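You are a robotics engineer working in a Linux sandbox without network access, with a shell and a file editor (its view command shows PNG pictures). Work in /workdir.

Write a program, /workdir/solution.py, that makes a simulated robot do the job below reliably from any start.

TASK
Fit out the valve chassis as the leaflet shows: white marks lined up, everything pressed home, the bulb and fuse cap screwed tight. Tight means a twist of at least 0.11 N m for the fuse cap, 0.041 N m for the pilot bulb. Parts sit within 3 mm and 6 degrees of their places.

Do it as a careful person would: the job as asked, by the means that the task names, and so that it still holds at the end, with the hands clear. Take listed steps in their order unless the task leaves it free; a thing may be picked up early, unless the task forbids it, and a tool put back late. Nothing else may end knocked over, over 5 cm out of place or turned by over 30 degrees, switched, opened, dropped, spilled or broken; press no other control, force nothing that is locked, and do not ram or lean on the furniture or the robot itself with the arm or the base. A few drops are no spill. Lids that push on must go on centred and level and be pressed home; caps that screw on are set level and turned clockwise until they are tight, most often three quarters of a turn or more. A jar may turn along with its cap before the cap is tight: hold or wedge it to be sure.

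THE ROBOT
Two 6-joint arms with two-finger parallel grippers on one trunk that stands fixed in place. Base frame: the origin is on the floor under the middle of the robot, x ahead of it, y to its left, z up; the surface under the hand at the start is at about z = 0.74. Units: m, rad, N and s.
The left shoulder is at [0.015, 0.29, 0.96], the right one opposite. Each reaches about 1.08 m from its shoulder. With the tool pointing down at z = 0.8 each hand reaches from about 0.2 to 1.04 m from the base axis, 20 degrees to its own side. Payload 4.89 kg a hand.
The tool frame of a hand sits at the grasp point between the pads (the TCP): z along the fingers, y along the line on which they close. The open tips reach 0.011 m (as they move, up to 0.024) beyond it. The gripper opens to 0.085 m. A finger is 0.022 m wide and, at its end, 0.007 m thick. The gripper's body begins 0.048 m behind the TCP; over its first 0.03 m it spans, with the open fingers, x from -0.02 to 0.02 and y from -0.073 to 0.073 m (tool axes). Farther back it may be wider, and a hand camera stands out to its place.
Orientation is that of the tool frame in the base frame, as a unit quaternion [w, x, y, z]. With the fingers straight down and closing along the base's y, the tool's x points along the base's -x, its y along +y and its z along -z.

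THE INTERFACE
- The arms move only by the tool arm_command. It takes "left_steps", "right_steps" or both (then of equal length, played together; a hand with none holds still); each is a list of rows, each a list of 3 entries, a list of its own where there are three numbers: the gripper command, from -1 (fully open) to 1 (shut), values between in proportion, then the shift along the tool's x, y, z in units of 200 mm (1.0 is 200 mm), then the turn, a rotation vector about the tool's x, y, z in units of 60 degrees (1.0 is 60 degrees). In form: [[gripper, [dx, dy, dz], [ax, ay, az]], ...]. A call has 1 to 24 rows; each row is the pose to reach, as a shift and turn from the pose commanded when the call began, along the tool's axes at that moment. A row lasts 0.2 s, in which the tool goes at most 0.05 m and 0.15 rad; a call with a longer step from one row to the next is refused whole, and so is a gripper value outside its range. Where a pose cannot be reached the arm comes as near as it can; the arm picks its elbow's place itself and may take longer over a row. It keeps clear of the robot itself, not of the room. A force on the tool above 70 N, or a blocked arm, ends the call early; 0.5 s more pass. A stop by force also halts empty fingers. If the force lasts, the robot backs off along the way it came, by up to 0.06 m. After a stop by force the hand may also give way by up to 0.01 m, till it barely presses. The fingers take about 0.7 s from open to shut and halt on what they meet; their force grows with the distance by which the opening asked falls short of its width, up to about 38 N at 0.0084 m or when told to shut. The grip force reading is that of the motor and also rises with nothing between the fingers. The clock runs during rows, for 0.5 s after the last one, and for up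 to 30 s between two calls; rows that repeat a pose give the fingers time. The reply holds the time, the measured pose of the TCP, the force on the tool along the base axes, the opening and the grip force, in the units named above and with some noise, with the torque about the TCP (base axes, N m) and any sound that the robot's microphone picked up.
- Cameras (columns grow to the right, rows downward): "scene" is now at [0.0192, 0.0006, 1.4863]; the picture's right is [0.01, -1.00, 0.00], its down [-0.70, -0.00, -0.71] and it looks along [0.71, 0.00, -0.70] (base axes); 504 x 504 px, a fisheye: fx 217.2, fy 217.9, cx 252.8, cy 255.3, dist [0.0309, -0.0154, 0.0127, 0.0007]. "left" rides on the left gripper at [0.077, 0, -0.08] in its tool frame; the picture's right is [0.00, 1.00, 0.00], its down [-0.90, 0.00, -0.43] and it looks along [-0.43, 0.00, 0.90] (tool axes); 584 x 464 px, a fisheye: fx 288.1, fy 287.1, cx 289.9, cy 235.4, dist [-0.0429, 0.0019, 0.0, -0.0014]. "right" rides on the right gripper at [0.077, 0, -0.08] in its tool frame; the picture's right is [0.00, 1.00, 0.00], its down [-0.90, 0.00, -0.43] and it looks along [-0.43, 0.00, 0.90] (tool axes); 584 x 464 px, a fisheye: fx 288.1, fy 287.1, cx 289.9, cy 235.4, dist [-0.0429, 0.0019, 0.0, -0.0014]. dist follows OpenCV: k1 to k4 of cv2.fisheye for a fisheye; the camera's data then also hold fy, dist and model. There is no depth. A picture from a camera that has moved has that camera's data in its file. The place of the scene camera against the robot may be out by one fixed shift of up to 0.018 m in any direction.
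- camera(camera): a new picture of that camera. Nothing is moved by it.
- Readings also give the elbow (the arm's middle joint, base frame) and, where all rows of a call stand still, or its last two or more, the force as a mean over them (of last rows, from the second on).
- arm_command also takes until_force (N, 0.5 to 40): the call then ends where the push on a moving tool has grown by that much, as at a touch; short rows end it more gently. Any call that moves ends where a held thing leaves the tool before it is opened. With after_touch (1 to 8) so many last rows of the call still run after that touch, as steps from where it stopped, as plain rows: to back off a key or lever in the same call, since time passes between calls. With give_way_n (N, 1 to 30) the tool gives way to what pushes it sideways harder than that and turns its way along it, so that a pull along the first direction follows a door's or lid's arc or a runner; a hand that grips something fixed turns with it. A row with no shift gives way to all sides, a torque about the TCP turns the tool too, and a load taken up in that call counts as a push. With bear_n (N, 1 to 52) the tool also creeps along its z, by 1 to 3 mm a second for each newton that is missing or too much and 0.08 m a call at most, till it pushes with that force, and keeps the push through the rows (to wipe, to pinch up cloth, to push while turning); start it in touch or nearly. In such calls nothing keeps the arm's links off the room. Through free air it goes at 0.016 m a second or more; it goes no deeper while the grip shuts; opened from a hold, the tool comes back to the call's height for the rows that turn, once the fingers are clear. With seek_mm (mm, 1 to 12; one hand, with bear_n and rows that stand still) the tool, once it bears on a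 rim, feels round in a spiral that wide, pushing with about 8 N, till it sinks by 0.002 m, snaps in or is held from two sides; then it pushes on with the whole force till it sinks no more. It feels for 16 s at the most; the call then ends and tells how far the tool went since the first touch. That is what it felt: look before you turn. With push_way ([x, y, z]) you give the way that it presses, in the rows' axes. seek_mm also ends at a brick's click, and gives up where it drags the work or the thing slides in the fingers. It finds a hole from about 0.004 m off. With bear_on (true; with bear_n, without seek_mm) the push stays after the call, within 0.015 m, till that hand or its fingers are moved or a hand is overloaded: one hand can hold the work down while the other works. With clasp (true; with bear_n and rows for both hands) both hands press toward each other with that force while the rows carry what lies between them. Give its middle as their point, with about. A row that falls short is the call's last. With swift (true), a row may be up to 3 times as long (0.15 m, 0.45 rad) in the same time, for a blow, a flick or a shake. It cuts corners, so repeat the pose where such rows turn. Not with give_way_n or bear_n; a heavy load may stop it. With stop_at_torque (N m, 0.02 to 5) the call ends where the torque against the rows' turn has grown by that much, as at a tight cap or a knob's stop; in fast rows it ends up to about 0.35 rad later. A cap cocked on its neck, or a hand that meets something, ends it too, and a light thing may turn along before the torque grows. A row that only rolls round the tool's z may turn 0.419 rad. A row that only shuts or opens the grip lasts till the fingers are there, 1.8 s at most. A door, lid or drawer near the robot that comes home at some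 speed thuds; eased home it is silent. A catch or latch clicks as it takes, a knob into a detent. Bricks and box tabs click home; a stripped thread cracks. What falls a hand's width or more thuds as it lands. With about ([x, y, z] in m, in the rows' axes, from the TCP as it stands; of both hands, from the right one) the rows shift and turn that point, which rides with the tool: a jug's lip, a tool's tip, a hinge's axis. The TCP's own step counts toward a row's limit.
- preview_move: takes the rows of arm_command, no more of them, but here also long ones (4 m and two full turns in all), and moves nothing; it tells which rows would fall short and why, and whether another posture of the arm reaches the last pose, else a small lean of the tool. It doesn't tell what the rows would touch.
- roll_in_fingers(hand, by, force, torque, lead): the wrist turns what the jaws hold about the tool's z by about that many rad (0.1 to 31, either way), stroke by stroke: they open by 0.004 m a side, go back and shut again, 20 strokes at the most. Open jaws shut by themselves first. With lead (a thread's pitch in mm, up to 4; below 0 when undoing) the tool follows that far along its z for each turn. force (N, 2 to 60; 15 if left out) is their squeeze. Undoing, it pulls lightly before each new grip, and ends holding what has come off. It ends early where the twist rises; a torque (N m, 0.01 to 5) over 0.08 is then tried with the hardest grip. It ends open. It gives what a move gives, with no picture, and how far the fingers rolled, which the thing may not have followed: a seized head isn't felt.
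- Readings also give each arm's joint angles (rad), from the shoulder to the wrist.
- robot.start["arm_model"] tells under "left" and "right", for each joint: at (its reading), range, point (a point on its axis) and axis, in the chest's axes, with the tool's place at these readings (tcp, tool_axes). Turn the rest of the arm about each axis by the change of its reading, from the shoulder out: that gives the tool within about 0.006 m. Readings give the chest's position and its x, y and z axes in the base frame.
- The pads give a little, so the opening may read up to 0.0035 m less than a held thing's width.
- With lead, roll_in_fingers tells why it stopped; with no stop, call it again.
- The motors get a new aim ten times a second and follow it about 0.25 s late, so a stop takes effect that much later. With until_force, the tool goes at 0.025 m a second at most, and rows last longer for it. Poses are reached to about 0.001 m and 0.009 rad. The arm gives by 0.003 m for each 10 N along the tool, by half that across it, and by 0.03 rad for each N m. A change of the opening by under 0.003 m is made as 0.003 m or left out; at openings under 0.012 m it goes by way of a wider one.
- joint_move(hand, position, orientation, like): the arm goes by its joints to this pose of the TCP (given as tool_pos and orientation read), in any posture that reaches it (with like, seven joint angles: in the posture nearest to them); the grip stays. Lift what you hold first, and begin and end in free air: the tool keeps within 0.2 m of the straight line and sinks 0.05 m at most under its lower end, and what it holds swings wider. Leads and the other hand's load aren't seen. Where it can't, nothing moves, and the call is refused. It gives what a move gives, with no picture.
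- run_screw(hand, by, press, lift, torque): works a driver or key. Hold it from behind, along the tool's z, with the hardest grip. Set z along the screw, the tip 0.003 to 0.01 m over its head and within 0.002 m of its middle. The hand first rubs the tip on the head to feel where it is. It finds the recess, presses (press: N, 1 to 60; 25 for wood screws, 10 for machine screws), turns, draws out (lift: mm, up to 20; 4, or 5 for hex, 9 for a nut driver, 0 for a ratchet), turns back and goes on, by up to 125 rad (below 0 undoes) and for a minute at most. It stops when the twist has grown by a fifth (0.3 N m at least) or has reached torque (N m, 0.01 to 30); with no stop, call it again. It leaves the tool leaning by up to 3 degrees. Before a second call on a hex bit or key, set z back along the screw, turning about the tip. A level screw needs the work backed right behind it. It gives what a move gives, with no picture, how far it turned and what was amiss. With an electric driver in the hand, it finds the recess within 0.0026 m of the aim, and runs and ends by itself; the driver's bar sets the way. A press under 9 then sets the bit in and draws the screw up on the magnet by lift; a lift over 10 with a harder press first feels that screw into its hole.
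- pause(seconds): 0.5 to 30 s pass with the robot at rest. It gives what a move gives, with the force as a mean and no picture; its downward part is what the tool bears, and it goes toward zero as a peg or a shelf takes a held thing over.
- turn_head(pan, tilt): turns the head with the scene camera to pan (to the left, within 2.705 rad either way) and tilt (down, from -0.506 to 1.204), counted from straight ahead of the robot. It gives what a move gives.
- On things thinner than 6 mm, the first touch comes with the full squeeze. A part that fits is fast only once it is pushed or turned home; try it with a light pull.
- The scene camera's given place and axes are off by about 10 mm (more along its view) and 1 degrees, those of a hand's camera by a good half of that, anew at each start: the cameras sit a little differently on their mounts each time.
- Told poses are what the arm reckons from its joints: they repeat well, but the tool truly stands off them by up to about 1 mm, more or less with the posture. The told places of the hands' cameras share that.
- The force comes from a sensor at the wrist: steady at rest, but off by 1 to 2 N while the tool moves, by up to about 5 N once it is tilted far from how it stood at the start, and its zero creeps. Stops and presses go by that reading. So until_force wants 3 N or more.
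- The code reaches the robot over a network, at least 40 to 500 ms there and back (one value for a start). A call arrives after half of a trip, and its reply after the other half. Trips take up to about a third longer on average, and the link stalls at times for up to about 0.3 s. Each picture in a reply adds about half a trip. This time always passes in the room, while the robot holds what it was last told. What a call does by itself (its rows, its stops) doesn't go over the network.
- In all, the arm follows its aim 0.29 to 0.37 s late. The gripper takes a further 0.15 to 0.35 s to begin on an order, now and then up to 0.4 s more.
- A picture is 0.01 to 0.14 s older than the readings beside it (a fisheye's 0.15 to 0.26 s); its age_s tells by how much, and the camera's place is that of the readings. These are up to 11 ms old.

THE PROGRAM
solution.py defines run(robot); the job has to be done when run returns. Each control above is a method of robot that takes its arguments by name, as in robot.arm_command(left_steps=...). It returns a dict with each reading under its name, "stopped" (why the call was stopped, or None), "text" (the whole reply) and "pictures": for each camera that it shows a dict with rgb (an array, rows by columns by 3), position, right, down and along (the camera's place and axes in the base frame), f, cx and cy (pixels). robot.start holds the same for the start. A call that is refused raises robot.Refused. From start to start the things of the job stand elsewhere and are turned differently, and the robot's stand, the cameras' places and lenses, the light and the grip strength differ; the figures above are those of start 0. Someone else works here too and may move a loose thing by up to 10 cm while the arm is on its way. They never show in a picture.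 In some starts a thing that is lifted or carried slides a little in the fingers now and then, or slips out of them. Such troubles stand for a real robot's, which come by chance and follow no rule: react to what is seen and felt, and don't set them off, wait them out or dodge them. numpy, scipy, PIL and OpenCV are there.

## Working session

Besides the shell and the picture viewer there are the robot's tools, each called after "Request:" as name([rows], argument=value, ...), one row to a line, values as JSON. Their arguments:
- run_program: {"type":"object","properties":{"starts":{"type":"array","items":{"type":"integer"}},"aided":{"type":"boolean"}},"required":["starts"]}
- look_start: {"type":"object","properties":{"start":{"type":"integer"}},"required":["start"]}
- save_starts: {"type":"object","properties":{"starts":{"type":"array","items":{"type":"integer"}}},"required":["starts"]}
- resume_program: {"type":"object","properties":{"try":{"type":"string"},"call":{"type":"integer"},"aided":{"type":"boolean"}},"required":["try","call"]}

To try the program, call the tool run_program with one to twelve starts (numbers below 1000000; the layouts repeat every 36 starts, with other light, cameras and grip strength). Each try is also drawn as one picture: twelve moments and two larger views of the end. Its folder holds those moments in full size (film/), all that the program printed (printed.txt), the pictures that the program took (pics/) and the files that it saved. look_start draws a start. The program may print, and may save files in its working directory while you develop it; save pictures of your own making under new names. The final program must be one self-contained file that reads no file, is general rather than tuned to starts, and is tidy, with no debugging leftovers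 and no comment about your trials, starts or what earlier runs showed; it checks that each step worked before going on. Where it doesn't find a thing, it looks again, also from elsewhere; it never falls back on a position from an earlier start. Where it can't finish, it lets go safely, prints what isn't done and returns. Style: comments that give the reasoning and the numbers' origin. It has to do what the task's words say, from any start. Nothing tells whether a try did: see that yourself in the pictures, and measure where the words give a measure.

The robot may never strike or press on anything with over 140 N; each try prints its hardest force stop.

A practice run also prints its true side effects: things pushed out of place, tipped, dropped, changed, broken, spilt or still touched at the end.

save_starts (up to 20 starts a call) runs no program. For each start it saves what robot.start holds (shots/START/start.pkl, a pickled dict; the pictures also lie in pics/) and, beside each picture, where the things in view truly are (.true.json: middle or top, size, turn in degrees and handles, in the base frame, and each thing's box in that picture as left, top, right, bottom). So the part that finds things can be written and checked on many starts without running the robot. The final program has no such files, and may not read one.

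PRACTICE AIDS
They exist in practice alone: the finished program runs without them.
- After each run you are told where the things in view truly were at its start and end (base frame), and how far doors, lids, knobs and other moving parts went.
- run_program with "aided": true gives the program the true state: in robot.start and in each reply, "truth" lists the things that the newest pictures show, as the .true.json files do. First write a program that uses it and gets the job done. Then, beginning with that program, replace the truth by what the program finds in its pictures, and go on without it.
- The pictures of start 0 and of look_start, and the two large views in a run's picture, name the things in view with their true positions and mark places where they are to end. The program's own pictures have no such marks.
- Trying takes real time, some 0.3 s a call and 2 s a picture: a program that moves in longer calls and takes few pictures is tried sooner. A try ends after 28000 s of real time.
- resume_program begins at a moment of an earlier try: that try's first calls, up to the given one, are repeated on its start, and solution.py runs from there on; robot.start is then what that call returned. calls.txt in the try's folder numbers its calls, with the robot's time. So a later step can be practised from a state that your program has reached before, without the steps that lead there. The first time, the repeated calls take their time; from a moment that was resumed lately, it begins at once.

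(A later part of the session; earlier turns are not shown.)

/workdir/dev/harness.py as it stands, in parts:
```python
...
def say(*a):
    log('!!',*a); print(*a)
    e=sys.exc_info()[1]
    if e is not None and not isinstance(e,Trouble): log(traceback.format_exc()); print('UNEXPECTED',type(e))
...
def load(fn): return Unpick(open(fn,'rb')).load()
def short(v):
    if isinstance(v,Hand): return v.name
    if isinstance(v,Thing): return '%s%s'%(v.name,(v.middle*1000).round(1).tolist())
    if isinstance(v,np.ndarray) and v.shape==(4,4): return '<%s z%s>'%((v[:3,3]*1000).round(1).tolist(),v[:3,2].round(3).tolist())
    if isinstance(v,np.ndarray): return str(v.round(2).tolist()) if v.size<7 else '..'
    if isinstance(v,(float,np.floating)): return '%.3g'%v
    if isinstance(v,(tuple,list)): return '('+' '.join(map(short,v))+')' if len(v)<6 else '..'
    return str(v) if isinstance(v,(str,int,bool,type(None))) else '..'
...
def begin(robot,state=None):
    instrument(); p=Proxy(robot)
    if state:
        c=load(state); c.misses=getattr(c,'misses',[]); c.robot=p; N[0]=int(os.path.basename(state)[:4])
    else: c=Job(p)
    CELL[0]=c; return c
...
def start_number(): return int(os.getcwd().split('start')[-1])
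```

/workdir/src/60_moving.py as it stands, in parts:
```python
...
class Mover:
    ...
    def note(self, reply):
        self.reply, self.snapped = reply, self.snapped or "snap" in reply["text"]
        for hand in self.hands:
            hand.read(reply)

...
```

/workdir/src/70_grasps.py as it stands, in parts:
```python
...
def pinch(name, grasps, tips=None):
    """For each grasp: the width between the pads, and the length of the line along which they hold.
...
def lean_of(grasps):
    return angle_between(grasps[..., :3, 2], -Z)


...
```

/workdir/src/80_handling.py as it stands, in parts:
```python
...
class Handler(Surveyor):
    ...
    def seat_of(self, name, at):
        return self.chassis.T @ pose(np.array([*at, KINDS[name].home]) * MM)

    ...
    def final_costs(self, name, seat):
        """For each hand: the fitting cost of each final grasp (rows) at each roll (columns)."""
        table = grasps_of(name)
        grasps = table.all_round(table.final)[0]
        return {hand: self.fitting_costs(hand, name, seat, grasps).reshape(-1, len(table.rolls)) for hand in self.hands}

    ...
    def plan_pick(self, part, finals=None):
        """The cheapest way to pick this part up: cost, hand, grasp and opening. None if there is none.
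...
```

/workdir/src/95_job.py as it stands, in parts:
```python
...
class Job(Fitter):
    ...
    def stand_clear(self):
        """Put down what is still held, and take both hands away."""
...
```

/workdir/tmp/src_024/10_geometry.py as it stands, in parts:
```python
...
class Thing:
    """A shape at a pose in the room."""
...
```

```bash
cd /workdir && export OMP_NUM_THREADS=1 OPENBLAS_NUM_THREADS=1 && cat > tmp/t3.py <<'EOF'
import sys; sys.path.insert(0,'/workdir/dev')
from harness import *
tb=grasps_of('bulb')
for i in np.flatnonzero(tb.final):
    g=tb.tools[i]; print(i,'lean %.0f'%(lean_of(g)/DEG),short(g),'w%.1f cost %.2f held %.0f'%(tb.width[i]/MM,tb.cost[i],pinch('bulb',g)[1]/MM))
for k in range(20):
    c=load('tmp/st/%04d.pkl'%k); c.misses=[]
    for h in c.hands: h.aim=h.tool=h.rest
    for name,at in JOB[:12]:
        p=next(p for p in c.loose if p.name==name); c.loose.remove(p); p.T=c.seat_of(name,at); c.fitted.append(p)
    seat=c.seat_of(*JOB[12]); fin=c.final_costs('bulb',seat); b=next(p for p in c.loose if p.name=='bulb')
    pl=c.plan_pick(b,fin)
    leans=(lean_of(tb.tools[tb.final])/DEG).round()
    print(k,short(b),short(b.T[:3,2]),pl and ('%.1f'%pl[0],pl[1].name,'lean %.0f'%(lean_of(pl[2])/DEG),short((b.T@pl[2])[:3,2]),'held',pinch('bulb',pl[2])[1]/MM),[{int(a):round(float(fin[h][leans==a].min()),1) for a in (0,35,45,55) if (leans==a).any()} for h in c.hands],flush=True)
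EOF
python3 tmp/t3.py; cat tmp/reg_b.txt
```

```text
0 lean 0 <[0.0, 0.0, 37.5] z[0.0, 0.0, -1.0]> w12.0 cost 0.00 held 12
1 lean 0 <[0.0, 0.0, 37.5] z[0.0, 0.0, -1.0]> w12.0 cost 0.00 held 12
2 lean 0 <[0.0, 0.0, 40.5] z[0.0, 0.0, -1.0]> w12.0 cost 0.00 held 9
3 lean 0 <[0.0, 0.0, 40.5] z[0.0, 0.0, -1.0]> w12.0 cost 0.00 held 9
4 lean 0 <[0.0, 0.0, 43.5] z[0.0, 0.0, -1.0]> w12.0 cost 0.16 held 6
5 lean 0 <[0.0, 0.0, 43.5] z[0.0, 0.0, -1.0]> w12.0 cost 0.16 held 6
6 lean 10 <[3.7, 0.0, 37.2] z[-0.174, 0.0, -0.985]> w12.0 cost 0.00 held 12
7 lean 10 <[3.7, 0.0, 37.2] z[-0.174, 0.0, -0.985]> w12.0 cost 0.00 held 12
8 lean 10 <[3.7, 0.0, 40.2] z[-0.174, 0.0, -0.985]> w12.0 cost 0.00 held 9
9 lean 10 <[3.7, 0.0, 40.2] z[-0.174, 0.0, -0.985]> w12.0 cost 0.00 held 9
10 lean 10 <[3.7, 0.0, 43.2] z[-0.174, 0.0, -0.985]> w12.0 cost 0.16 held 6
11 lean 10 <[3.7, 0.0, 43.2] z[-0.174, 0.0, -0.985]> w12.0 cost 0.16 held 6
12 lean 20 <[7.4, 0.0, 36.2] z[-0.342, 0.0, -0.94]> w12.0 cost 0.00 held 12
13 lean 20 <[7.4, 0.0, 36.2] z[-0.342, 0.0, -0.94]> w12.0 cost 0.00 held 12
14 lean 20 <[7.4, 0.0, 39.2] z[-0.342, 0.0, -0.94]> w12.0 cost 0.01 held 9
15 lean 20 <[7.4, 0.0, 39.2] z[-0.342, 0.0, -0.94]> w12.0 cost 0.01 held 9
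16 lean 20 <[7.4, 0.0, 42.2] z[-0.342, 0.0, -0.94]> w12.0 cost 0.17 held 6
17 lean 20 <[7.4, 0.0, 42.2] z[-0.342, 0.0, -0.94]> w12.0 cost 0.17 held 6
18 lean 30 <[10.7, 0.0, 34.6] z[-0.5, 0.0, -0.866]> w12.0 cost 0.01 held 12
19 lean 30 <[10.7, 0.0, 34.6] z[-0.5, 0.0, -0.866]> w12.0 cost 0.01 held 12
20 lean 30 <[10.7, 0.0, 37.6] z[-0.5, 0.0, -0.866]> w12.0 cost 0.01 held 9
21 lean 30 <[10.7, 0.0, 37.6] z[-0.5, 0.0, -0.866]> w12.0 cost 0.01 held 9
22 lean 30 <[10.7, 0.0, 40.6] z[-0.5, 0.0, -0.866]> w12.0 cost 0.18 held 6
23 lean 30 <[10.7, 0.0, 40.6] z[-0.5, 0.0, -0.866]> w12.0 cost 0.18 held 6
24 lean 40 <[13.8, 0.0, 32.5] z[-0.643, 0.0, -0.766]> w12.0 cost 0.01 held 13
25 lean 40 <[13.8, 0.0, 32.5] z[-0.643, 0.0, -0.766]> w12.0 cost 0.01 held 13
26 lean 40 <[13.8, 0.0, 35.5] z[-0.643, 0.0, -0.766]> w12.0 cost 0.02 held 10
27 lean 40 <[13.8, 0.0, 35.5] z[-0.643, 0.0, -0.766]> w12.0 cost 0.02 held 10
28 lean 40 <[13.8, 0.0, 38.5] z[-0.643, 0.0, -0.766]> w12.0 cost 0.07 held 7
29 lean 40 <[13.8, 0.0, 38.5] z[-0.643, 0.0, -0.766]> w12.0 cost 0.07 held 7
30 lean 35 <[18.3, 0.0, 31.8] z[-0.574, 0.0, -0.819]> w12.0 cost 0.06 held 7
31 lean 35 <[18.3, 0.0, 31.8] z[-0.574, 0.0, -0.819]> w12.0 cost 0.06 held 7
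32 lean 45 <[20.3, 0.0, 27.5] z[-0.707, 0.0, -0.707]> w12.0 cost 0.18 held 6
33 lean 45 <[20.3, 0.0, 27.5] z[-0.707, 0.0, -0.707]> w12.0 cost 0.18 held 6
34 lean 55 <[21.6, 0.0, 23.0] z[-0.819, 0.0, -0.574]> w12.0 cost 0.06 held 7
35 lean 55 <[21.6, 0.0, 23.0] z[-0.819, 0.0, -0.574]> w12.0 cost 0.06 held 7
0 bulb[756.6, -264.5, 746.8] [-0.99, 0.04, -0.12] ('5.8', 'right', 'lean 75', '[0.38, -0.01, -0.93]', 'held', np.float64(5.0)) [{0: 0.1, 35: 0.8, 45: 1.5, 55: 2.1}, {0: 0.1, 35: 0.8, 45: 1.5, 55: 2.1}]
1 bulb[787.4, -319.8, 746.3] [0.17, 0.98, -0.05] ('5.1', 'right', 'lean 105', '[0.04, 0.21, -0.98]', 'held', np.float64(9.0)) [{0: 0.1, 35: 0.9, 45: 1.5, 55: 2.1}, {0: 0.1, 35: 0.8, 45: 1.5, 55: 2.1}]
2 bulb[656.4, -195.1, 746.1] [0.98, -0.2, 0.01] ('2.6', 'right', 'lean 90', '[0.01, -0.0, -1.0]', 'held', np.float64(7.0)) [{0: 0.1, 35: 0.8, 45: 1.5, 55: 2.1}, {0: 0.1, 35: 0.9, 45: 1.5, 55: 2.1}]
3 bulb[962.5, -211.6, 746.2] [-0.98, 0.16, 0.08] ('3.0', 'right', 'lean 45', '[0.64, -0.1, -0.76]', 'held', np.float64(6.0)) [{0: 0.1, 35: 0.8, 45: 1.5, 55: 2.1}, {0: 0.1, 35: 0.9, 45: 1.8, 55: inf}]
4 bulb[721.4, -569.1, 746.8] [0.17, -0.98, -0.06] ('2.4', 'right', 'lean 90', '[-0.01, 0.06, -1.0]', 'held', np.float64(7.0)) [{0: 0.1, 35: 0.8, 45: 1.5, 55: 2.1}, {0: 0.1, 35: 0.8, 45: 1.5, 55: 2.1}]
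5 bulb[584.3, -434.5, 746.6] [0.84, 0.54, 0.05] ('2.2', 'right', 'lean 35', '[-0.67, -0.43, -0.61]', 'held', np.float64(7.0)) [{0: 0.1, 35: 0.8, 45: 1.5, 55: 2.1}, {0: 0.1, 35: 0.9, 45: 1.5, 55: 2.1}]
6 bulb[762.2, -223.7, 746.0] [-1.0, -0.02, 0.03] None [{0: 0.1, 35: 0.8, 45: 1.5, 55: 2.1}, {0: 0.1, 35: 0.9, 45: 1.5, 55: 2.1}]
7 bulb[560.1, -338.5, 746.4] [0.04, 0.99, 0.12] ('2.1', 'left', 'lean 35', '[-0.03, -0.74, -0.67]', 'held', np.float64(7.0)) [{0: 0.1, 35: 0.8, 45: 1.5, 55: 2.1}, {0: 0.1, 35: 0.8, 45: 1.5, 55: 2.1}]
8 bulb[436.0, -304.5, 746.2] [-0.68, -0.73, -0.09] ('2.5', 'right', 'lean 90', '[0.06, 0.06, -1.0]', 'held', np.float64(7.0)) [{0: 0.1, 35: 0.8, 45: 1.5, 55: 2.1}, {0: 0.1, 35: 0.8, 45: 1.5, 55: 2.1}]
9 bulb[907.8, -320.1, 746.0] [-0.93, -0.37, 0.02] ('2.8', 'right', 'lean 35', '[0.75, 0.3, -0.59]', 'held', np.float64(7.0)) [{0: 0.1, 35: 0.9, 45: 1.5, 55: 2.1}, {0: 0.1, 35: 0.8, 45: 1.5, 55: 2.1}]
10 bulb[554.3, -189.6, 746.1] [-0.65, -0.75, -0.1] ('2.5', 'right', 'lean 90', '[0.06, 0.07, -1.0]', 'held', np.float64(7.0)) [{0: 0.1, 35: 0.8, 45: 1.5, 55: 2.1}, {0: 0.1, 35: 0.8, 45: 1.5, 55: 2.1}]
11 bulb[651.1, -173.3, 746.1] [-0.92, -0.4, -0.02] None [{0: 0.1, 35: 0.8, 45: 1.5, 55: 2.1}, {0: 0.1, 35: 0.8, 45: 1.5, 55: 2.1}]
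12 bulb[851.2, -222.8, 746.0] [-1.0, -0.08, -0.02] ('2.7', 'right', 'lean 90', '[0.02, 0.0, -1.0]', 'held', np.float64(6.0)) [{0: 0.1, 35: 0.8, 45: 1.5, 55: 2.1}, {0: 0.1, 35: 0.8, 45: 1.5, 55: 2.1}]
13 bulb[570.1, -538.4, 746.0] [-0.34, -0.94, 0.02] ('2.3', 'right', 'lean 35', '[0.28, 0.76, -0.59]', 'held', np.float64(7.0)) [{0: 0.1, 35: 0.8, 45: 1.5, 55: 2.1}, {0: 0.1, 35: 0.8, 45: 1.5, 55: 2.1}]
14 bulb[882.5, -299.1, 746.5] [-0.15, -0.99, 0.03] None [{0: 0.1, 35: 0.9, 45: 1.5, 55: 2.1}, {0: 0.1, 35: 0.9, 45: 1.6, 55: inf}]
15 bulb[588.5, -230.4, 746.2] [-0.62, -0.78, -0.04] ('2.5', 'right', 'lean 90', '[0.02, 0.03, -1.0]', 'held', np.float64(7.0)) [{0: 0.1, 35: 0.8, 45: 1.5, 55: 2.1}, {0: 0.1, 35: 0.8, 45: 1.5, 55: 2.1}]
16 bulb[553.4, -207.3, 746.1] [-0.72, 0.69, 0.05] ('3.3', 'right', 'lean 90', '[-0.04, 0.04, -1.0]', 'held', np.float64(7.0)) [{0: 0.1, 35: 0.8, 45: 1.5, 55: 2.1}, {0: 0.1, 35: 0.8, 45: 1.5, 55: 2.1}]
17 bulb[929.2, -72.0, 746.6] [0.91, -0.4, -0.07] ('3.0', 'right', 'lean 105', '[0.17, -0.08, -0.98]', 'held', np.float64(5.0)) [{0: 0.1, 35: 0.8, 45: 1.5, 55: 2.1}, {0: 0.1, 35: 0.9, 45: 1.5, 55: 2.1}]
18 bulb[976.4, -404.3, 747.6] [-0.98, 0.21, 0.01] ('2.9', 'right', 'lean 90', '[-0.01, 0.0, -1.0]', 'held', np.float64(7.0)) [{0: 0.1, 35: 0.8, 45: 1.5, 55: 2.1}, {0: 0.2, 35: 0.9, 45: 1.6, 55: 2.1}]
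19 bulb[701.1, -328.3, 746.0] [1.0, -0.04, 0.05] ('2.9', 'right', 'lean 45', '[-0.67, 0.02, -0.74]', 'held', np.float64(6.0)) [{0: 0.1, 35: 0.8, 45: 1.5, 55: 2.1}, {0: 0.1, 35: 0.9, 45: 1.5, 55: 2.1}]
10 19 [] 41s
11 19 ['capacitor[622.6, 278.0, 788.1] d11 a1'] 26s
12 19 [] 30s
13 19 [] 33s
14 19 [] 30s
15 19 [] 34s
16 19 [] 34s
17 19 [] 28s
18 19 [] 32s
19 19 ['coil[822.7, 289.2, 784.1] d12 a52', 'output valve[884.5, 352.1, 793.6] d14 a0'] 27s
```

```bash
cd /workdir && cat >> dev/harness.py <<'EOF'
def quick(robot,virtual=0):
    """stored survey of this start; the first `virtual` steps count as fitted obstacles"""
    c=begin(robot,'/workdir/tmp/st/%04d.pkl'%start_number()); N[0]=0; c.doubtful=[]; c.note(robot.start)
    for h in c.hands: h.aim,h.asked,h.way_out=h.tool,FULL_OPENING,None
    for name,at in JOB[:virtual]: p=Thing(name,SHAPES[name],c.seat_of(name,at)); c.things.append(p); c.fitted.append(p)
    return c
EOF
cat > solution.py <<'EOF'
import sys; sys.path.insert(0,'/workdir/dev')
from harness import *
def run(robot):
    c=quick(robot,12)
    try: c.fit(*JOB[12])
    except Trouble as e: say('STOPPED',e)
    c.stand_clear()
EOF
```

```text
(no output)
```

Request:
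run_program(starts=[2,5,6,7,0,3], aided=true)

```text
start 2: the program crashed; ended at 0 s after 0 calls; force stops 0; side effects: none; picture: runs/029_start2/film.png
truly, at the start (base frame, m): valve chassis middle [0.783, -0.02, 0.787], turned -90.0 degrees; long fuse middle [0.707, -0.268, 0.76], turned -90.0 degrees; rectifier valve middle [0.958, 0.03, 0.758], turned -68.0 degrees; smoothing capacitor middle [0.627, 0.135, 0.756], turned -163.0 degrees; output valve middle [0.649, 0.426, 0.755], turned 112.0 degrees; output valve middle [0.819, 0.464, 0.755], turned 14.0 degrees; small valve middle [0.949, 0.141, 0.754], turned 31.0 degrees; small valve middle [0.61, -0.046, 0.754], turned -150.0 degrees; small valve middle [0.625, 0.047, 0.754], turned 63.0 degrees; coil module middle [0.976, 0.37, 0.756], turned 46.0 degrees; coil module middle [0.612, 0.271, 0.756], turned -83.0 degrees; screening can middle [0.641, -0.331, 0.766], turned 129.0 degrees; screening can middle [0.678, -0.478, 0.759], turned -57.0 degrees; screening can middle [0.782, -0.232, 0.774], turned 82.0 degrees; pilot bulb middle [0.655, -0.195, 0.746], turned 170.0 degrees; fuse cap middle [0.693, -0.398, 0.766], turned 143.0 degrees
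truly, at the end (base frame, m): valve chassis middle [0.783, -0.02, 0.787], turned -90.0 degrees; long fuse middle [0.707, -0.268, 0.76], turned -90.0 degrees; rectifier valve middle [0.958, 0.03, 0.758], turned -68.0 degrees; smoothing capacitor middle [0.627, 0.135, 0.756], turned -163.0 degrees; output valve middle [0.649, 0.426, 0.755], turned 112.0 degrees; output valve middle [0.819, 0.464, 0.755], turned 14.0 degrees; small valve middle [0.949, 0.141, 0.754], turned 31.0 degrees; small valve middle [0.61, -0.046, 0.754], turned -150.0 degrees; small valve middle [0.625, 0.047, 0.754], turned 63.0 degrees; coil module middle [0.976, 0.37, 0.756], turned 46.0 degrees; coil module middle [0.612, 0.271, 0.756], turned -83.0 degrees; screening can middle [0.641, -0.331, 0.766], turned 129.0 degrees; screening can middle [0.678, -0.478, 0.759], turned -57.0 degrees; screening can middle [0.782, -0.232, 0.774], turned 82.0 degrees; pilot bulb middle [0.655, -0.195, 0.746], turned 170.0 degrees; fuse cap middle [0.693, -0.398, 0.766], turned 143.0 degrees
Traceback (most recent call last):
  File "solution.py", line 4, in run
    c=quick(robot,12)
  File "/workdir/dev/harness.py", line 106, in quick
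    c=begin(robot,'/workdir/tmp/st/%04d.pkl'%start_number()); N[0]=0; c.doubtful=[]; c.note(robot.start)
                                                                                     ~~~~~~^^^^^^^^^^^^^
  File "/workdir/src/60_moving.py", line 119, in note
    self.reply, self.snapped = reply, self.snapped or "snap" in reply["text"]
                                      ^^^^^^^^^^^^
AttributeError: 'Job' object has no attribute 'snapped'

start 5: the program crashed; ended at 0 s after 0 calls; force stops 0; side effects: none; picture: runs/029_start5/film.png
truly, at the start (base frame, m): valve chassis middle [0.733, 0.03, 0.787], turned -90.0 degrees; long fuse middle [0.649, -0.226, 0.76], turned -87.0 degrees; rectifier valve middle [0.889, 0.461, 0.758], turned 53.0 degrees; smoothing capacitor middle [0.884, 0.061, 0.756], turned 99.0 degrees; output valve middle [0.569, 0.296, 0.755], turned 15.0 degrees; output valve middle [0.896, 0.238, 0.755], turned 11.0 degrees; small valve middle [0.719, 0.222, 0.754], turned -93.0 degrees; small valve middle [0.77, 0.495, 0.754], turned 68.0 degrees; small valve middle [0.667, 0.222, 0.771], turned -84.0 degrees; coil module middle [0.562, 0.108, 0.756], turned -59.0 degrees; coil module middle [0.859, 0.365, 0.756], turned 52.0 degrees; screening can middle [0.599, -0.099, 0.759], turned 113.0 degrees; screening can middle [0.568, -0.22, 0.759], turned 81.0 degrees; screening can middle [0.575, -0.288, 0.758], turned 136.0 degrees; pilot bulb middle [0.584, -0.435, 0.746], turned -147.0 degrees; fuse cap middle [0.854, -0.369, 0.75], turned 61.0 degrees
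truly, at the end (base frame, m): valve chassis middle [0.733, 0.03, 0.787], turned -90.0 degrees; long fuse middle [0.649, -0.226, 0.76], turned -87.0 degrees; rectifier valve middle [0.889, 0.461, 0.758], turned 53.0 degrees; smoothing capacitor middle [0.884, 0.061, 0.756], turned 99.0 degrees; output valve middle [0.569, 0.296, 0.755], turned 15.0 degrees; output valve middle [0.896, 0.238, 0.755], turned 11.0 degrees; small valve middle [0.719, 0.222, 0.754], turned -93.0 degrees; small valve middle [0.77, 0.495, 0.754], turned 68.0 degrees; small valve middle [0.667, 0.222, 0.771], turned -84.0 degrees; coil module middle [0.562, 0.108, 0.756], turned -59.0 degrees; coil module middle [0.859, 0.365, 0.756], turned 52.0 degrees; screening can middle [0.599, -0.099, 0.759], turned 113.0 degrees; screening can middle [0.568, -0.22, 0.759], turned 81.0 degrees; screening can middle [0.575, -0.288, 0.758], turned 136.0 degrees; pilot bulb middle [0.584, -0.435, 0.746], turned -147.0 degrees; fuse cap middle [0.854, -0.369, 0.75], turned 61.0 degrees
Traceback (most recent call last):
  File "solution.py", line 4, in run
    c=quick(robot,12)
  File "/workdir/dev/harness.py", line 106, in quick
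    c=begin(robot,'/workdir/tmp/st/%04d.pkl'%start_number()); N[0]=0; c.doubtful=[]; c.note(robot.start)
                                                                                     ~~~~~~^^^^^^^^^^^^^
  File "/workdir/src/60_moving.py", line 119, in note
    self.reply, self.snapped = reply, self.snapped or "snap" in reply["text"]
                                      ^^^^^^^^^^^^
AttributeError: 'Job' object has no attribute 'snapped'

start 6: the program crashed; ended at 0 s after 0 calls; force stops 0; side effects: none; picture: runs/029_start6/film.png
truly, at the start (base frame, m): valve chassis middle [0.748, -0.007, 0.787], turned -105.0 degrees; long fuse middle [0.706, -0.272, 0.76], turned -90.0 degrees; rectifier valve middle [0.767, 0.432, 0.758], turned -144.0 degrees; smoothing capacitor middle [0.956, 0.384, 0.756], turned -58.0 degrees; output valve middle [0.622, 0.263, 0.755], turned -161.0 degrees; output valve middle [1.008, 0.108, 0.755], turned -75.0 degrees; small valve middle [0.612, 0.363, 0.754], turned -64.0 degrees; small valve middle [0.873, 0.456, 0.754], turned 90.0 degrees; small valve middle [0.653, 0.304, 0.754], turned 9.0 degrees; coil module middle [0.681, 0.477, 0.756], turned 84.0 degrees; coil module middle [1.046, 0.217, 0.756], turned -49.0 degrees; screening can middle [0.874, -0.336, 0.772], turned -45.0 degrees; screening can middle [0.638, -0.238, 0.759], turned 85.0 degrees; screening can middle [0.774, -0.492, 0.759], turned -167.0 degrees; pilot bulb middle [0.763, -0.224, 0.746], turned 0.0 degrees; fuse cap middle [0.917, -0.291, 0.75], turned -29.0 degrees
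truly, at the end (base frame, m): valve chassis middle [0.748, -0.007, 0.787], turned -105.0 degrees; long fuse middle [0.706, -0.272, 0.76], turned -90.0 degrees; rectifier valve middle [0.767, 0.432, 0.758], turned -144.0 degrees; smoothing capacitor middle [0.956, 0.384, 0.756], turned -58.0 degrees; output valve middle [0.622, 0.263, 0.755], turned -161.0 degrees; output valve middle [1.008, 0.108, 0.755], turned -75.0 degrees; small valve middle [0.612, 0.363, 0.754], turned -64.0 degrees; small valve middle [0.873, 0.456, 0.754], turned 90.0 degrees; small valve middle [0.653, 0.304, 0.754], turned 9.0 degrees; coil module middle [0.681, 0.477, 0.756], turned 84.0 degrees; coil module middle [1.046, 0.217, 0.756], turned -49.0 degrees; screening can middle [0.874, -0.336, 0.772], turned -45.0 degrees; screening can middle [0.638, -0.238, 0.759], turned 85.0 degrees; screening can middle [0.774, -0.492, 0.759], turned -167.0 degrees; pilot bulb middle [0.763, -0.224, 0.746], turned 0.0 degrees; fuse cap middle [0.917, -0.291, 0.75], turned -29.0 degrees
Traceback (most recent call last):
  File "solution.py", line 4, in run
    c=quick(robot,12)
  File "/workdir/dev/harness.py", line 106, in quick
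    c=begin(robot,'/workdir/tmp/st/%04d.pkl'%start_number()); N[0]=0; c.doubtful=[]; c.note(robot.start)
                                                                                     ~~~~~~^^^^^^^^^^^^^
  File "/workdir/src/60_moving.py", line 119, in note
    self.reply, self.snapped = reply, self.snapped or "snap" in reply["text"]
                                      ^^^^^^^^^^^^
AttributeError: 'Job' object has no attribute 'snapped'

start 7: the program crashed; ended at 0 s after 0 calls; force stops 0; side effects: none; picture: runs/029_start7/film.png
truly, at the start (base frame, m): valve chassis middle [0.733, -0.12, 0.787], turned -90.0 degrees; long fuse middle [0.693, -0.343, 0.76], turned -96.0 degrees; rectifier valve middle [0.889, -0.027, 0.758], turned 149.0 degrees; smoothing capacitor middle [0.94, 0.259, 0.756], turned -97.0 degrees; output valve middle [0.859, 0.157, 0.755], turned -49.0 degrees; output valve middle [0.579, 0.197, 0.755], turned -128.0 degrees; small valve middle [0.711, 0.374, 0.754], turned 130.0 degrees; small valve middle [0.647, 0.322, 0.754], turned 86.0 degrees; small valve middle [0.574, -0.083, 0.754], turned 167.0 degrees; coil module middle [0.918, 0.332, 0.756], turned 25.0 degrees; coil module middle [0.582, 0.109, 0.756], turned -139.0 degrees; screening can middle [0.752, -0.466, 0.775], turned 29.0 degrees; screening can middle [0.881, -0.396, 0.758], turned 149.0 degrees; screening can middle [0.924, -0.492, 0.759], turned 180.0 degrees; pilot bulb middle [0.56, -0.34, 0.746], turned -93.0 degrees; fuse cap middle [0.586, -0.468, 0.75], turned 96.0 degrees
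truly, at the end (base frame, m): valve chassis middle [0.733, -0.12, 0.787], turned -90.0 degrees; long fuse middle [0.693, -0.343, 0.76], turned -96.0 degrees; rectifier valve middle [0.889, -0.027, 0.758], turned 149.0 degrees; smoothing capacitor middle [0.94, 0.259, 0.756], turned -97.0 degrees; output valve middle [0.859, 0.157, 0.755], turned -49.0 degrees; output valve middle [0.579, 0.197, 0.755], turned -128.0 degrees; small valve middle [0.711, 0.374, 0.754], turned 130.0 degrees; small valve middle [0.647, 0.322, 0.754], turned 86.0 degrees; small valve middle [0.574, -0.083, 0.754], turned 167.0 degrees; coil module middle [0.918, 0.332, 0.756], turned 25.0 degrees; coil module middle [0.582, 0.109, 0.756], turned -139.0 degrees; screening can middle [0.752, -0.466, 0.775], turned 29.0 degrees; screening can middle [0.881, -0.396, 0.758], turned 149.0 degrees; screening can middle [0.924, -0.492, 0.759], turned 180.0 degrees; pilot bulb middle [0.56, -0.34, 0.746], turned -93.0 degrees; fuse cap middle [0.586, -0.468, 0.75], turned 96.0 degrees
Traceback (most recent call last):
  File "solution.py", line 4, in run
    c=quick(robot,12)
  File "/workdir/dev/harness.py", line 106, in quick
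    c=begin(robot,'/workdir/tmp/st/%04d.pkl'%start_number()); N[0]=0; c.doubtful=[]; c.note(robot.start)
                                                                                     ~~~~~~^^^^^^^^^^^^^
  File "/workdir/src/60_moving.py", line 119, in note
    self.reply, self.snapped = reply, self.snapped or "snap" in reply["text"]
                                      ^^^^^^^^^^^^
AttributeError: 'Job' object has no attribute 'snapped'

start 0: the program crashed; ended at 0 s after 0 calls; force stops 0; side effects: none; picture: runs/029_start0/film.png
truly, at the start (base frame, m): valve chassis middle [0.783, -0.07, 0.787], turned -90.0 degrees; long fuse middle [0.707, -0.318, 0.76], turned -90.0 degrees; rectifier valve middle [0.944, 0.36, 0.758], turned 177.0 degrees; smoothing capacitor middle [0.656, 0.335, 0.755], turned 133.0 degrees; output valve middle [0.624, 0.24, 0.755], turned 124.0 degrees; output valve middle [0.926, -0.069, 0.755], turned 142.0 degrees; small valve middle [0.761, 0.385, 0.754], turned -72.0 degrees; small valve middle [0.623, 0.14, 0.754], turned -70.0 degrees; small valve middle [0.617, 0.042, 0.754], turned 48.0 degrees; coil module middle [0.925, 0.229, 0.756], turned 70.0 degrees; coil module middle [0.932, 0.096, 0.756], turned 123.0 degrees; screening can middle [0.644, -0.154, 0.759], turned -68.0 degrees; screening can middle [0.65, -0.355, 0.759], turned 72.0 degrees; screening can middle [0.709, -0.439, 0.775], turned -14.0 degrees; pilot bulb middle [0.756, -0.265, 0.746], turned -2.0 degrees; fuse cap middle [0.926, -0.123, 0.75], turned -156.0 degrees
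truly, at the end (base frame, m): valve chassis middle [0.783, -0.07, 0.787], turned -90.0 degrees; long fuse middle [0.707, -0.318, 0.76], turned -90.0 degrees; rectifier valve middle [0.944, 0.36, 0.758], turned 177.0 degrees; smoothing capacitor middle [0.656, 0.335, 0.755], turned 133.0 degrees; output valve middle [0.624, 0.24, 0.755], turned 124.0 degrees; output valve middle [0.926, -0.069, 0.755], turned 142.0 degrees; small valve middle [0.761, 0.385, 0.754], turned -72.0 degrees; small valve middle [0.623, 0.14, 0.754], turned -70.0 degrees; small valve middle [0.617, 0.042, 0.754], turned 48.0 degrees; coil module middle [0.925, 0.229, 0.756], turned 70.0 degrees; coil module middle [0.932, 0.096, 0.756], turned 123.0 degrees; screening can middle [0.644, -0.154, 0.759], turned -68.0 degrees; screening can middle [0.65, -0.355, 0.759], turned 72.0 degrees; screening can middle [0.709, -0.439, 0.775], turned -14.0 degrees; pilot bulb middle [0.756, -0.265, 0.746], turned -2.0 degrees; fuse cap middle [0.926, -0.123, 0.75], turned -156.0 degrees
Traceback (most recent call last):
  File "solution.py", line 4, in run
    c=quick(robot,12)
  File "/workdir/dev/harness.py", line 106, in quick
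    c=begin(robot,'/workdir/tmp/st/%04d.pkl'%start_number()); N[0]=0; c.doubtful=[]; c.note(robot.start)
                                                                                     ~~~~~~^^^^^^^^^^^^^
  File "/workdir/src/60_moving.py", line 119, in note
    self.reply, self.snapped = reply, self.snapped or "snap" in reply["text"]
                                      ^^^^^^^^^^^^
AttributeError: 'Job' object has no attribute 'snapped'

start 3: the program ran to its end; ended at 189 s after 61 calls; force stops 0; side effects: none; picture: runs/029_start3/film.png
truly, at the start (base frame, m): valve chassis middle [0.68, 0.024, 0.787], turned 180.0 degrees; long fuse middle [0.624, -0.218, 0.76], turned -89.0 degrees; rectifier valve middle [0.867, 0.276, 0.759], turned -89.0 degrees; smoothing capacitor middle [0.553, 0.196, 0.756], turned -29.0 degrees; output valve middle [0.576, 0.514, 0.755], turned -175.0 degrees; output valve middle [0.879, 0.482, 0.755], turned -131.0 degrees; small valve middle [0.67, 0.183, 0.754], turned 177.0 degrees; small valve middle [0.767, 0.526, 0.754], turned 135.0 degrees; small valve middle [0.801, 0.172, 0.754], turned 55.0 degrees; coil module middle [0.566, 0.402, 0.756], turned 67.0 degrees; coil module middle [0.93, 0.359, 0.756], turned 130.0 degrees; screening can middle [0.521, -0.315, 0.759], turned -27.0 degrees; screening can middle [0.916, -0.289, 0.759], turned -30.0 degrees; screening can middle [0.532, -0.245, 0.758], turned -62.0 degrees; pilot bulb middle [0.963, -0.212, 0.746], turned -9.0 degrees; fuse cap middle [0.637, -0.335, 0.766], turned 25.0 degrees
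truly, at the end (base frame, m): valve chassis middle [0.679, 0.024, 0.787], turned 180.0 degrees; long fuse middle [0.624, -0.218, 0.76], turned -89.0 degrees; rectifier valve middle [0.867, 0.276, 0.759], turned -89.0 degrees; smoothing capacitor middle [0.553, 0.196, 0.756], turned -29.0 degrees; output valve middle [0.576, 0.514, 0.755], turned -175.0 degrees; output valve middle [0.879, 0.482, 0.755], turned -131.0 degrees; small valve middle [0.67, 0.183, 0.754], turned 177.0 degrees; small valve middle [0.767, 0.526, 0.754], turned 135.0 degrees; small valve middle [0.801, 0.172, 0.754], turned 55.0 degrees; coil module middle [0.566, 0.402, 0.756], turned 67.0 degrees; coil module middle [0.93, 0.359, 0.756], turned 130.0 degrees; screening can middle [0.521, -0.315, 0.759], turned -27.0 degrees; screening can middle [0.916, -0.289, 0.759], turned -30.0 degrees; screening can middle [0.532, -0.245, 0.758], turned -62.0 degrees; pilot bulb middle [0.747, 0.09, 0.801], turned 167.0 degrees; fuse cap middle [0.637, -0.335, 0.766], turned 25.0 degrees
```

```bash
cd /workdir && export OMP_NUM_THREADS=1 OPENBLAS_NUM_THREADS=1 && sed -i 's/N\[0\]=0; c.doubtful=\[\]; c.note/N[0]=0; c.doubtful=[]; c.snapped=False; c.halt=None; c.note/' dev/harness.py && cat > tmp/t1.py <<'EOF'
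import sys; sys.path.insert(0,'/workdir/dev')
from harness import *
ref=load('tmp/st/0003.pkl')
for k in range(20):
    c=load('tmp/st/%04d.pkl'%k); print(k,set(vars(ref))-set(vars(c)),set(vars(ref.hands[0]))-set(vars(c.hands[0])),set(vars(ref.loose[0]))-set(vars(c.loose[0])),end='; ')
EOF
python3 tmp/t1.py; python3 dev/vlog.py 029_start3; grep -v "^# foot" runs/029_start3/log.txt | cut -c1-200 | sed -n '8,75p'
```

```text
0 {'doubtful', 'snapped'} {'way_out'} set(); 1 {'doubtful', 'snapped'} {'way_out'} set(); 2 {'doubtful', 'snapped'} {'way_out'} set(); 3 set() set() set(); 4 {'doubtful', 'snapped'} {'way_out'} set(); 5 {'doubtful', 'snapped'} {'way_out'} set(); 6 {'doubtful', 'snapped'} {'way_out'} set(); 7 {'doubtful', 'snapped'} {'way_out'} set(); 8 {'doubtful', 'snapped'} {'way_out'} set(); 9 {'doubtful', 'snapped'} {'way_out'} set(); 10 set() set() set(); 11 set() set() set(); 12 set() set() set(); 13 set() set() set(); 14 set() set() set(); 15 set() set() set(); 16 set() set() set(); 17 set() set() set(); 18 set() set() set(); 19 set() set() set(); 029_start3 
bulb N0 R g.56 c.75 55.5 55.5 50.1 50.1 rrrrrrTTx-1.2 
3 t11.6 19   l p[480.3, 500.5, 1020.8] F[0.2, 0.5, 0.1] M[-0.06, 0.03, 0.0] w85.2 g0 r p[901.1, -202.5, 817.8] F[0.5, 0.8, 0.8] M[-0.05, 0.13, -0.09] w29.9 g0
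4 camera right
# refresh  -> None cpu 0.1
# located bulb[964.4, -211.7, 746.0] -> <[977.1, -214.2, 746.0] z[-0.986, 0.168, -0.0]> cpu 0.2
5 t12.9 1   r p[921.3, -205.4, 794.9] F[0.1, 0.7, 0.9] M[-0.07, 0.11, -0.07] w29.9 g0
6 t15.2 4 {'until_force': 6}  r p[949.0, -209.5, 766.3] F[-0.1, 1.1, 1.3] M[-0.08, 0.12, -0.1] w29.9 g0
7 t16.6 1   r p[949.0, -209.7, 766.8] F[-0.1, 0.9, 1.2] M[-0.08, 0.13, -0.09] w16.0 g0
8 t18.2 1   r p[949.0, -209.7, 766.8] F[-0.4, 0.9, 1.0] M[-0.08, 0.08, -0.08] w12.1 g0
9 t19.6 1   r p[949.0, -209.7, 766.8] F[-0.2, 0.7, 1.0] M[-0.06, 0.1, -0.07] w12.1 g36
10 t21.0 3   r p[949.0, -209.9, 778.3] F[0.1, 1.1, 0.6] M[-0.11, 0.06, -0.13] w12.1 g35
11 t22.3 3   r p[949.2, -209.9, 836.9] F[0.1, 1.0, 0.6] M[-0.1, 0.07, -0.14] w12.1 g35
# pick_up bulb[963.8, -212.0, 746.0] -> right cpu 0.8
12 t28.1 22   l p[651.5, 246.3, 873.4] F[0.2, 2.2, 2.9] M[0.14, 0.03, -0.02] w85.2 g0 r p[666.6, 175.8, 905.0] F[-2.3, -0.5, 0.4] M[-0.02, -0.2, -0.24] w12.1 g35
13 camera left
14 t29.9 5   r p[666.5, 176.0, 905.0] F[-2.4, 0.1, 0.7] M[-0.1, -0.19, -0.27] w12.1 g36
15 camera left
16 t32.6 9   r p[666.4, 176.0, 904.7] F[-2.6, -0.1, 0.1] M[-0.01, -0.21, -0.29] w12.1 g36
17 camera left
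18 t34.5 5   r p[666.7, 176.0, 904.7] F[-2.6, 0.0, 0.4] M[-0.1, -0.22, -0.28] w12.1 g35
19 camera left
# grip_in bulb -> (<[-5.1, -0.1, 33.8] z[0.718, 0.001, -0.696]> 0.568) cpu 0.5
# make_ready right -> (right 2.62) cpu 6.0
20 t45.3 22   l p[480.4, 500.9, 1019.9] F[0.4, 0.1, 0.2] M[0.0, 0.05, 0.01] w85.2 g0 r p[727.9, 94.9, 854.1] F[0.2, 1.5, 1.0] M[-0.13, 0.12, -0.15] w12.1 g35
21 camera right
# fitted_upright chassis[679.7, 24.3, 787.2] -> (<[679.2, 24.6, 739.9] z[0.0, 0.0, 1.0]> 0.755) cpu 0.1
22 t47.7 5 {'until_force': 6}  r p[727.3, 95.0, 827.9] F[0.2, 1.4, 0.9] M[-0.12, 0.13, -0.16] w12.1 g36
23 t49.1 3   r p[727.0, 95.9, 827.9] F[0.2, 1.2, 1.0] M[-0.07, 0.12, -0.12] w12.1 g35
# bring_over right -> <[727.5, 95.6, 814.4] z[0.694, -0.186, -0.696]> cpu 0.2
24 t50.2 2   r p[726.7, 92.6, 826.2] F[0.4, 1.6, 0.9] M[-0.13, 0.14, -0.18] w12.1 g36
25 t52.3 16 {'until_force': 4}  r p[726.8, 92.7, 823.5] F[0.5, 1.5, 1.5] M[-0.11, 0.12, -0.15] w12.1 g35 STOP stopped in row 7 (right hand): the force on the tool changed by as much as was asked; the 
26 t53.5 2   r p[726.7, 94.8, 826.6] F[0.5, 1.1, 0.6] M[-0.09, 0.1, -0.13] w12.1 g35
27 t56.0 16 {'until_force': 4}  r p[727.0, 95.6, 818.4] F[0.6, 1.6, 1.5] M[-0.06, 0.14, -0.13] w12.1 g35 STOP stopped in row 10 (right hand): the force on the tool changed by as much as was asked; the
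# enter right -> None cpu 0.0
28 t58.5 9 {'stop_at_torque': 0.15}  r p[735.1, 107.4, 818.2] F[1.7, 4.4, -1.4] M[0.06, 0.25, -0.13] w12.1 g36
29 t60.7 1   r p[735.1, 107.4, 818.2] F[1.8, 0.9, 0.2] M[-0.06, 0.21, -0.22] w21.6 g0
30 t62.3 3   r p[715.4, 135.5, 851.8] F[1.7, 0.6, -0.2] M[-0.06, 0.16, -0.18] w21.6 g0
# put_in right -> None cpu 0.3
31 t65.4 11   l p[480.6, 500.0, 1020.8] F[-0.2, 0.2, 0.1] M[-0.01, -0.02, -0.02] w85.2 g0 r p[747.3, 89.6, 861.2] F[0.7, 0.2, -0.1] M[-0.03, 0.11, 0.0] w21.6 g0
32 t68.2 10 {'until_force': 6}  r p[747.6, 89.9, 824.7] F[0.4, 0.4, 0.5] M[-0.04, 0.08, 0.0] w21.6 g0
# straddle bulb[747.8, 90.2, 800.8] -> (right 1.8 <[747.8, 90.2, 824.8] z[-0.0, 0.0, -1.0]>) cpu 0.2
33 t69.6 3   r p[747.5, 89.8, 825.9] F[0.3, 0.2, 0.2] M[-0.05, 0.07, 0.02] w21.6 g0
34 t78.4 0 {'hand': 'right', 'by': 1.8000000000000016, 'force': 25, 'lead': 1.5, 'torque': 0.0779}  r p[747.0, 89.9, 825.5] F[0.3, 0.1, 0.3] M[-0.02, 0.06, 0.0] w18.4 g0 ['fingers rolled: 1.798', 'str
35 t80.8 8   r p[747.2, 90.0, 825.7] F[0.3, 0.0, 0.3] M[0.0, 0.05, 0.02] w18.4 g0
36 t82.1 3   r p[747.2, 90.0, 825.8] F[0.3, 0.4, 0.2] M[-0.05, 0.05, 0.02] w18.4 g0
37 t90.4 0 {'hand': 'right', 'by': 1.8000000000000016, 'force': 25, 'lead': 1.5, 'torque': 0.0779}  r p[747.4, 89.8, 825.1] F[0.3, 0.2, -0.3] M[-0.02, 0.06, 0.0] w18.4 g0 ['fingers rolled: 1.798', 'st
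38 t92.7 8   r p[747.1, 89.9, 824.9] F[0.2, 0.5, 0.2] M[-0.09, 0.04, 0.01] w18.4 g0
39 t94.1 3   r p[747.2, 90.3, 826.1] F[0.4, 0.3, -0.1] M[-0.04, 0.06, -0.02] w18.4 g0
40 t102.9 0 {'hand': 'right', 'by': 1.8000000000000016, 'force': 25, 'lead': 1.5, 'torque': 0.0779}  r p[747.4, 90.3, 825.7] F[0.2, 0.4, 0.2] M[-0.08, 0.06, 0.0] w18.4 g0 ['fingers rolled: 1.798', 'st
41 t105.3 8   r p[747.4, 90.3, 825.5] F[0.6, 0.5, 0.4] M[-0.08, 0.11, 0.0] w18.4 g0
42 t106.6 3   r p[747.4, 90.3, 825.5] F[0.5, 0.5, 0.4] M[-0.08, 0.1, 0.0] w18.4 g0
43 t114.8 0 {'hand': 'right', 'by': 1.8000000000000016, 'force': 25, 'lead': 1.5, 'torque': 0.0779}  r p[747.2, 89.8, 825.0] F[0.7, 0.5, 0.0] M[-0.07, 0.11, -0.01] w18.4 g0 ['fingers rolled: 1.798', '
44 t117.2 8   r p[747.4, 89.9, 825.3] F[0.4, 0.1, 0.4] M[-0.02, 0.08, 0.0] w18.4 g0
45 t118.6 3   r p[747.4, 89.9, 825.3] F[0.6, 0.0, 0.0] M[-0.01, 0.1, 0.01] w18.4 g0
46 t126.9 0 {'hand': 'right', 'by': 1.8000000000000016, 'force': 25, 'lead': 1.5, 'torque': 0.0779}  r p[747.4, 90.0, 825.5] F[0.4, 0.4, -0.1] M[-0.07, 0.08, 0.0] w18.4 g0 ['fingers rolled: 1.798', 's
47 t129.3 8   r p[748.0, 90.2, 825.4] F[0.7, 0.4, 0.4] M[-0.06, 0.12, 0.0] w18.4 g0
48 t130.7 3   r p[746.7, 89.7, 825.3] F[0.7, 0.4, 0.3] M[-0.07, 0.12, -0.02] w18.4 g0
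49 t139.0 0 {'hand': 'right', 'by': 1.8000000000000016, 'force': 25, 'lead': 1.5, 'torque': 0.0779}  r p[747.5, 90.2, 824.7] F[0.5, 0.2, 0.3] M[-0.06, 0.09, 0.0] w18.4 g0 ['fingers rolled: 1.798', 'st
50 t141.3 8   r p[747.5, 90.0, 824.6] F[0.5, 0.4, 0.0] M[-0.03, 0.09, 0.0] w18.4 g0
51 t142.7 3   r p[747.4, 90.0, 825.7] F[0.4, 0.5, 0.1] M[-0.06, 0.07, 0.01] w18.4 g0
52 t157.9 0 {'hand': 'right', 'by': 1.8000000000000016, 'force': 25, 'lead': 1.5, 'torque': 0.0779}  r p[747.4, 90.1, 825.7] F[0.5, 0.4, 0.1] M[-0.08, 0.07, -0.01] w18.4 g0 STOP the twist at the wrist
53 t159.2 3   r p[747.4, 90.1, 825.7] F[0.4, 0.2, 0.2] M[-0.04, 0.1, 0.01] w18.4 g0
54 t160.6 3   r p[747.5, 90.1, 825.7] F[0.6, 0.0, 0.1] M[0.0, 0.13, 0.02] w18.4 g0
55 t173.9 0 {'hand': 'right', 'by': 1.8000000000000016, 'force': 25, 'lead': 1.5, 'torque': 0.0779}  r p[747.3, 90.2, 825.8] F[0.4, 0.3, 0.0] M[-0.05, 0.07, -0.01] w18.4 g0 STOP the twist at the wrist
56 t175.1 2   r p[747.2, 90.2, 860.0] F[0.6, 0.5, -0.2] M[-0.08, 0.12, -0.02] w18.4 g0
# screw_tight bulb[747.8, 90.2, 800.8] -> None cpu 0.3
57 t176.7 1   r p[747.2, 90.2, 859.9] F[0.6, 0.4, -0.4] M[-0.08, 0.12, -0.02] w0.0 g34
58 t178.1 3   l p[480.4, 501.1, 1021.0] F[-0.4, -0.1, 0.5] M[0.04, -0.04, -0.02] w85.2 g0 r p[747.1, 90.1, 862.1] F[0.9, 0.5, -0.4] M[-0.06, 0.15, -0.02] w0.0 g34
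59 t182.6 20 {'until_force': 4}  r p[747.7, 89.8, 837.6] F[0.5, 0.6, 1.2] M[-0.1, 0.1, 0.04] w0.0 g32 STOP stopped in row 20 (right hand): the force on the tool changed by as much as was asked; the co
```

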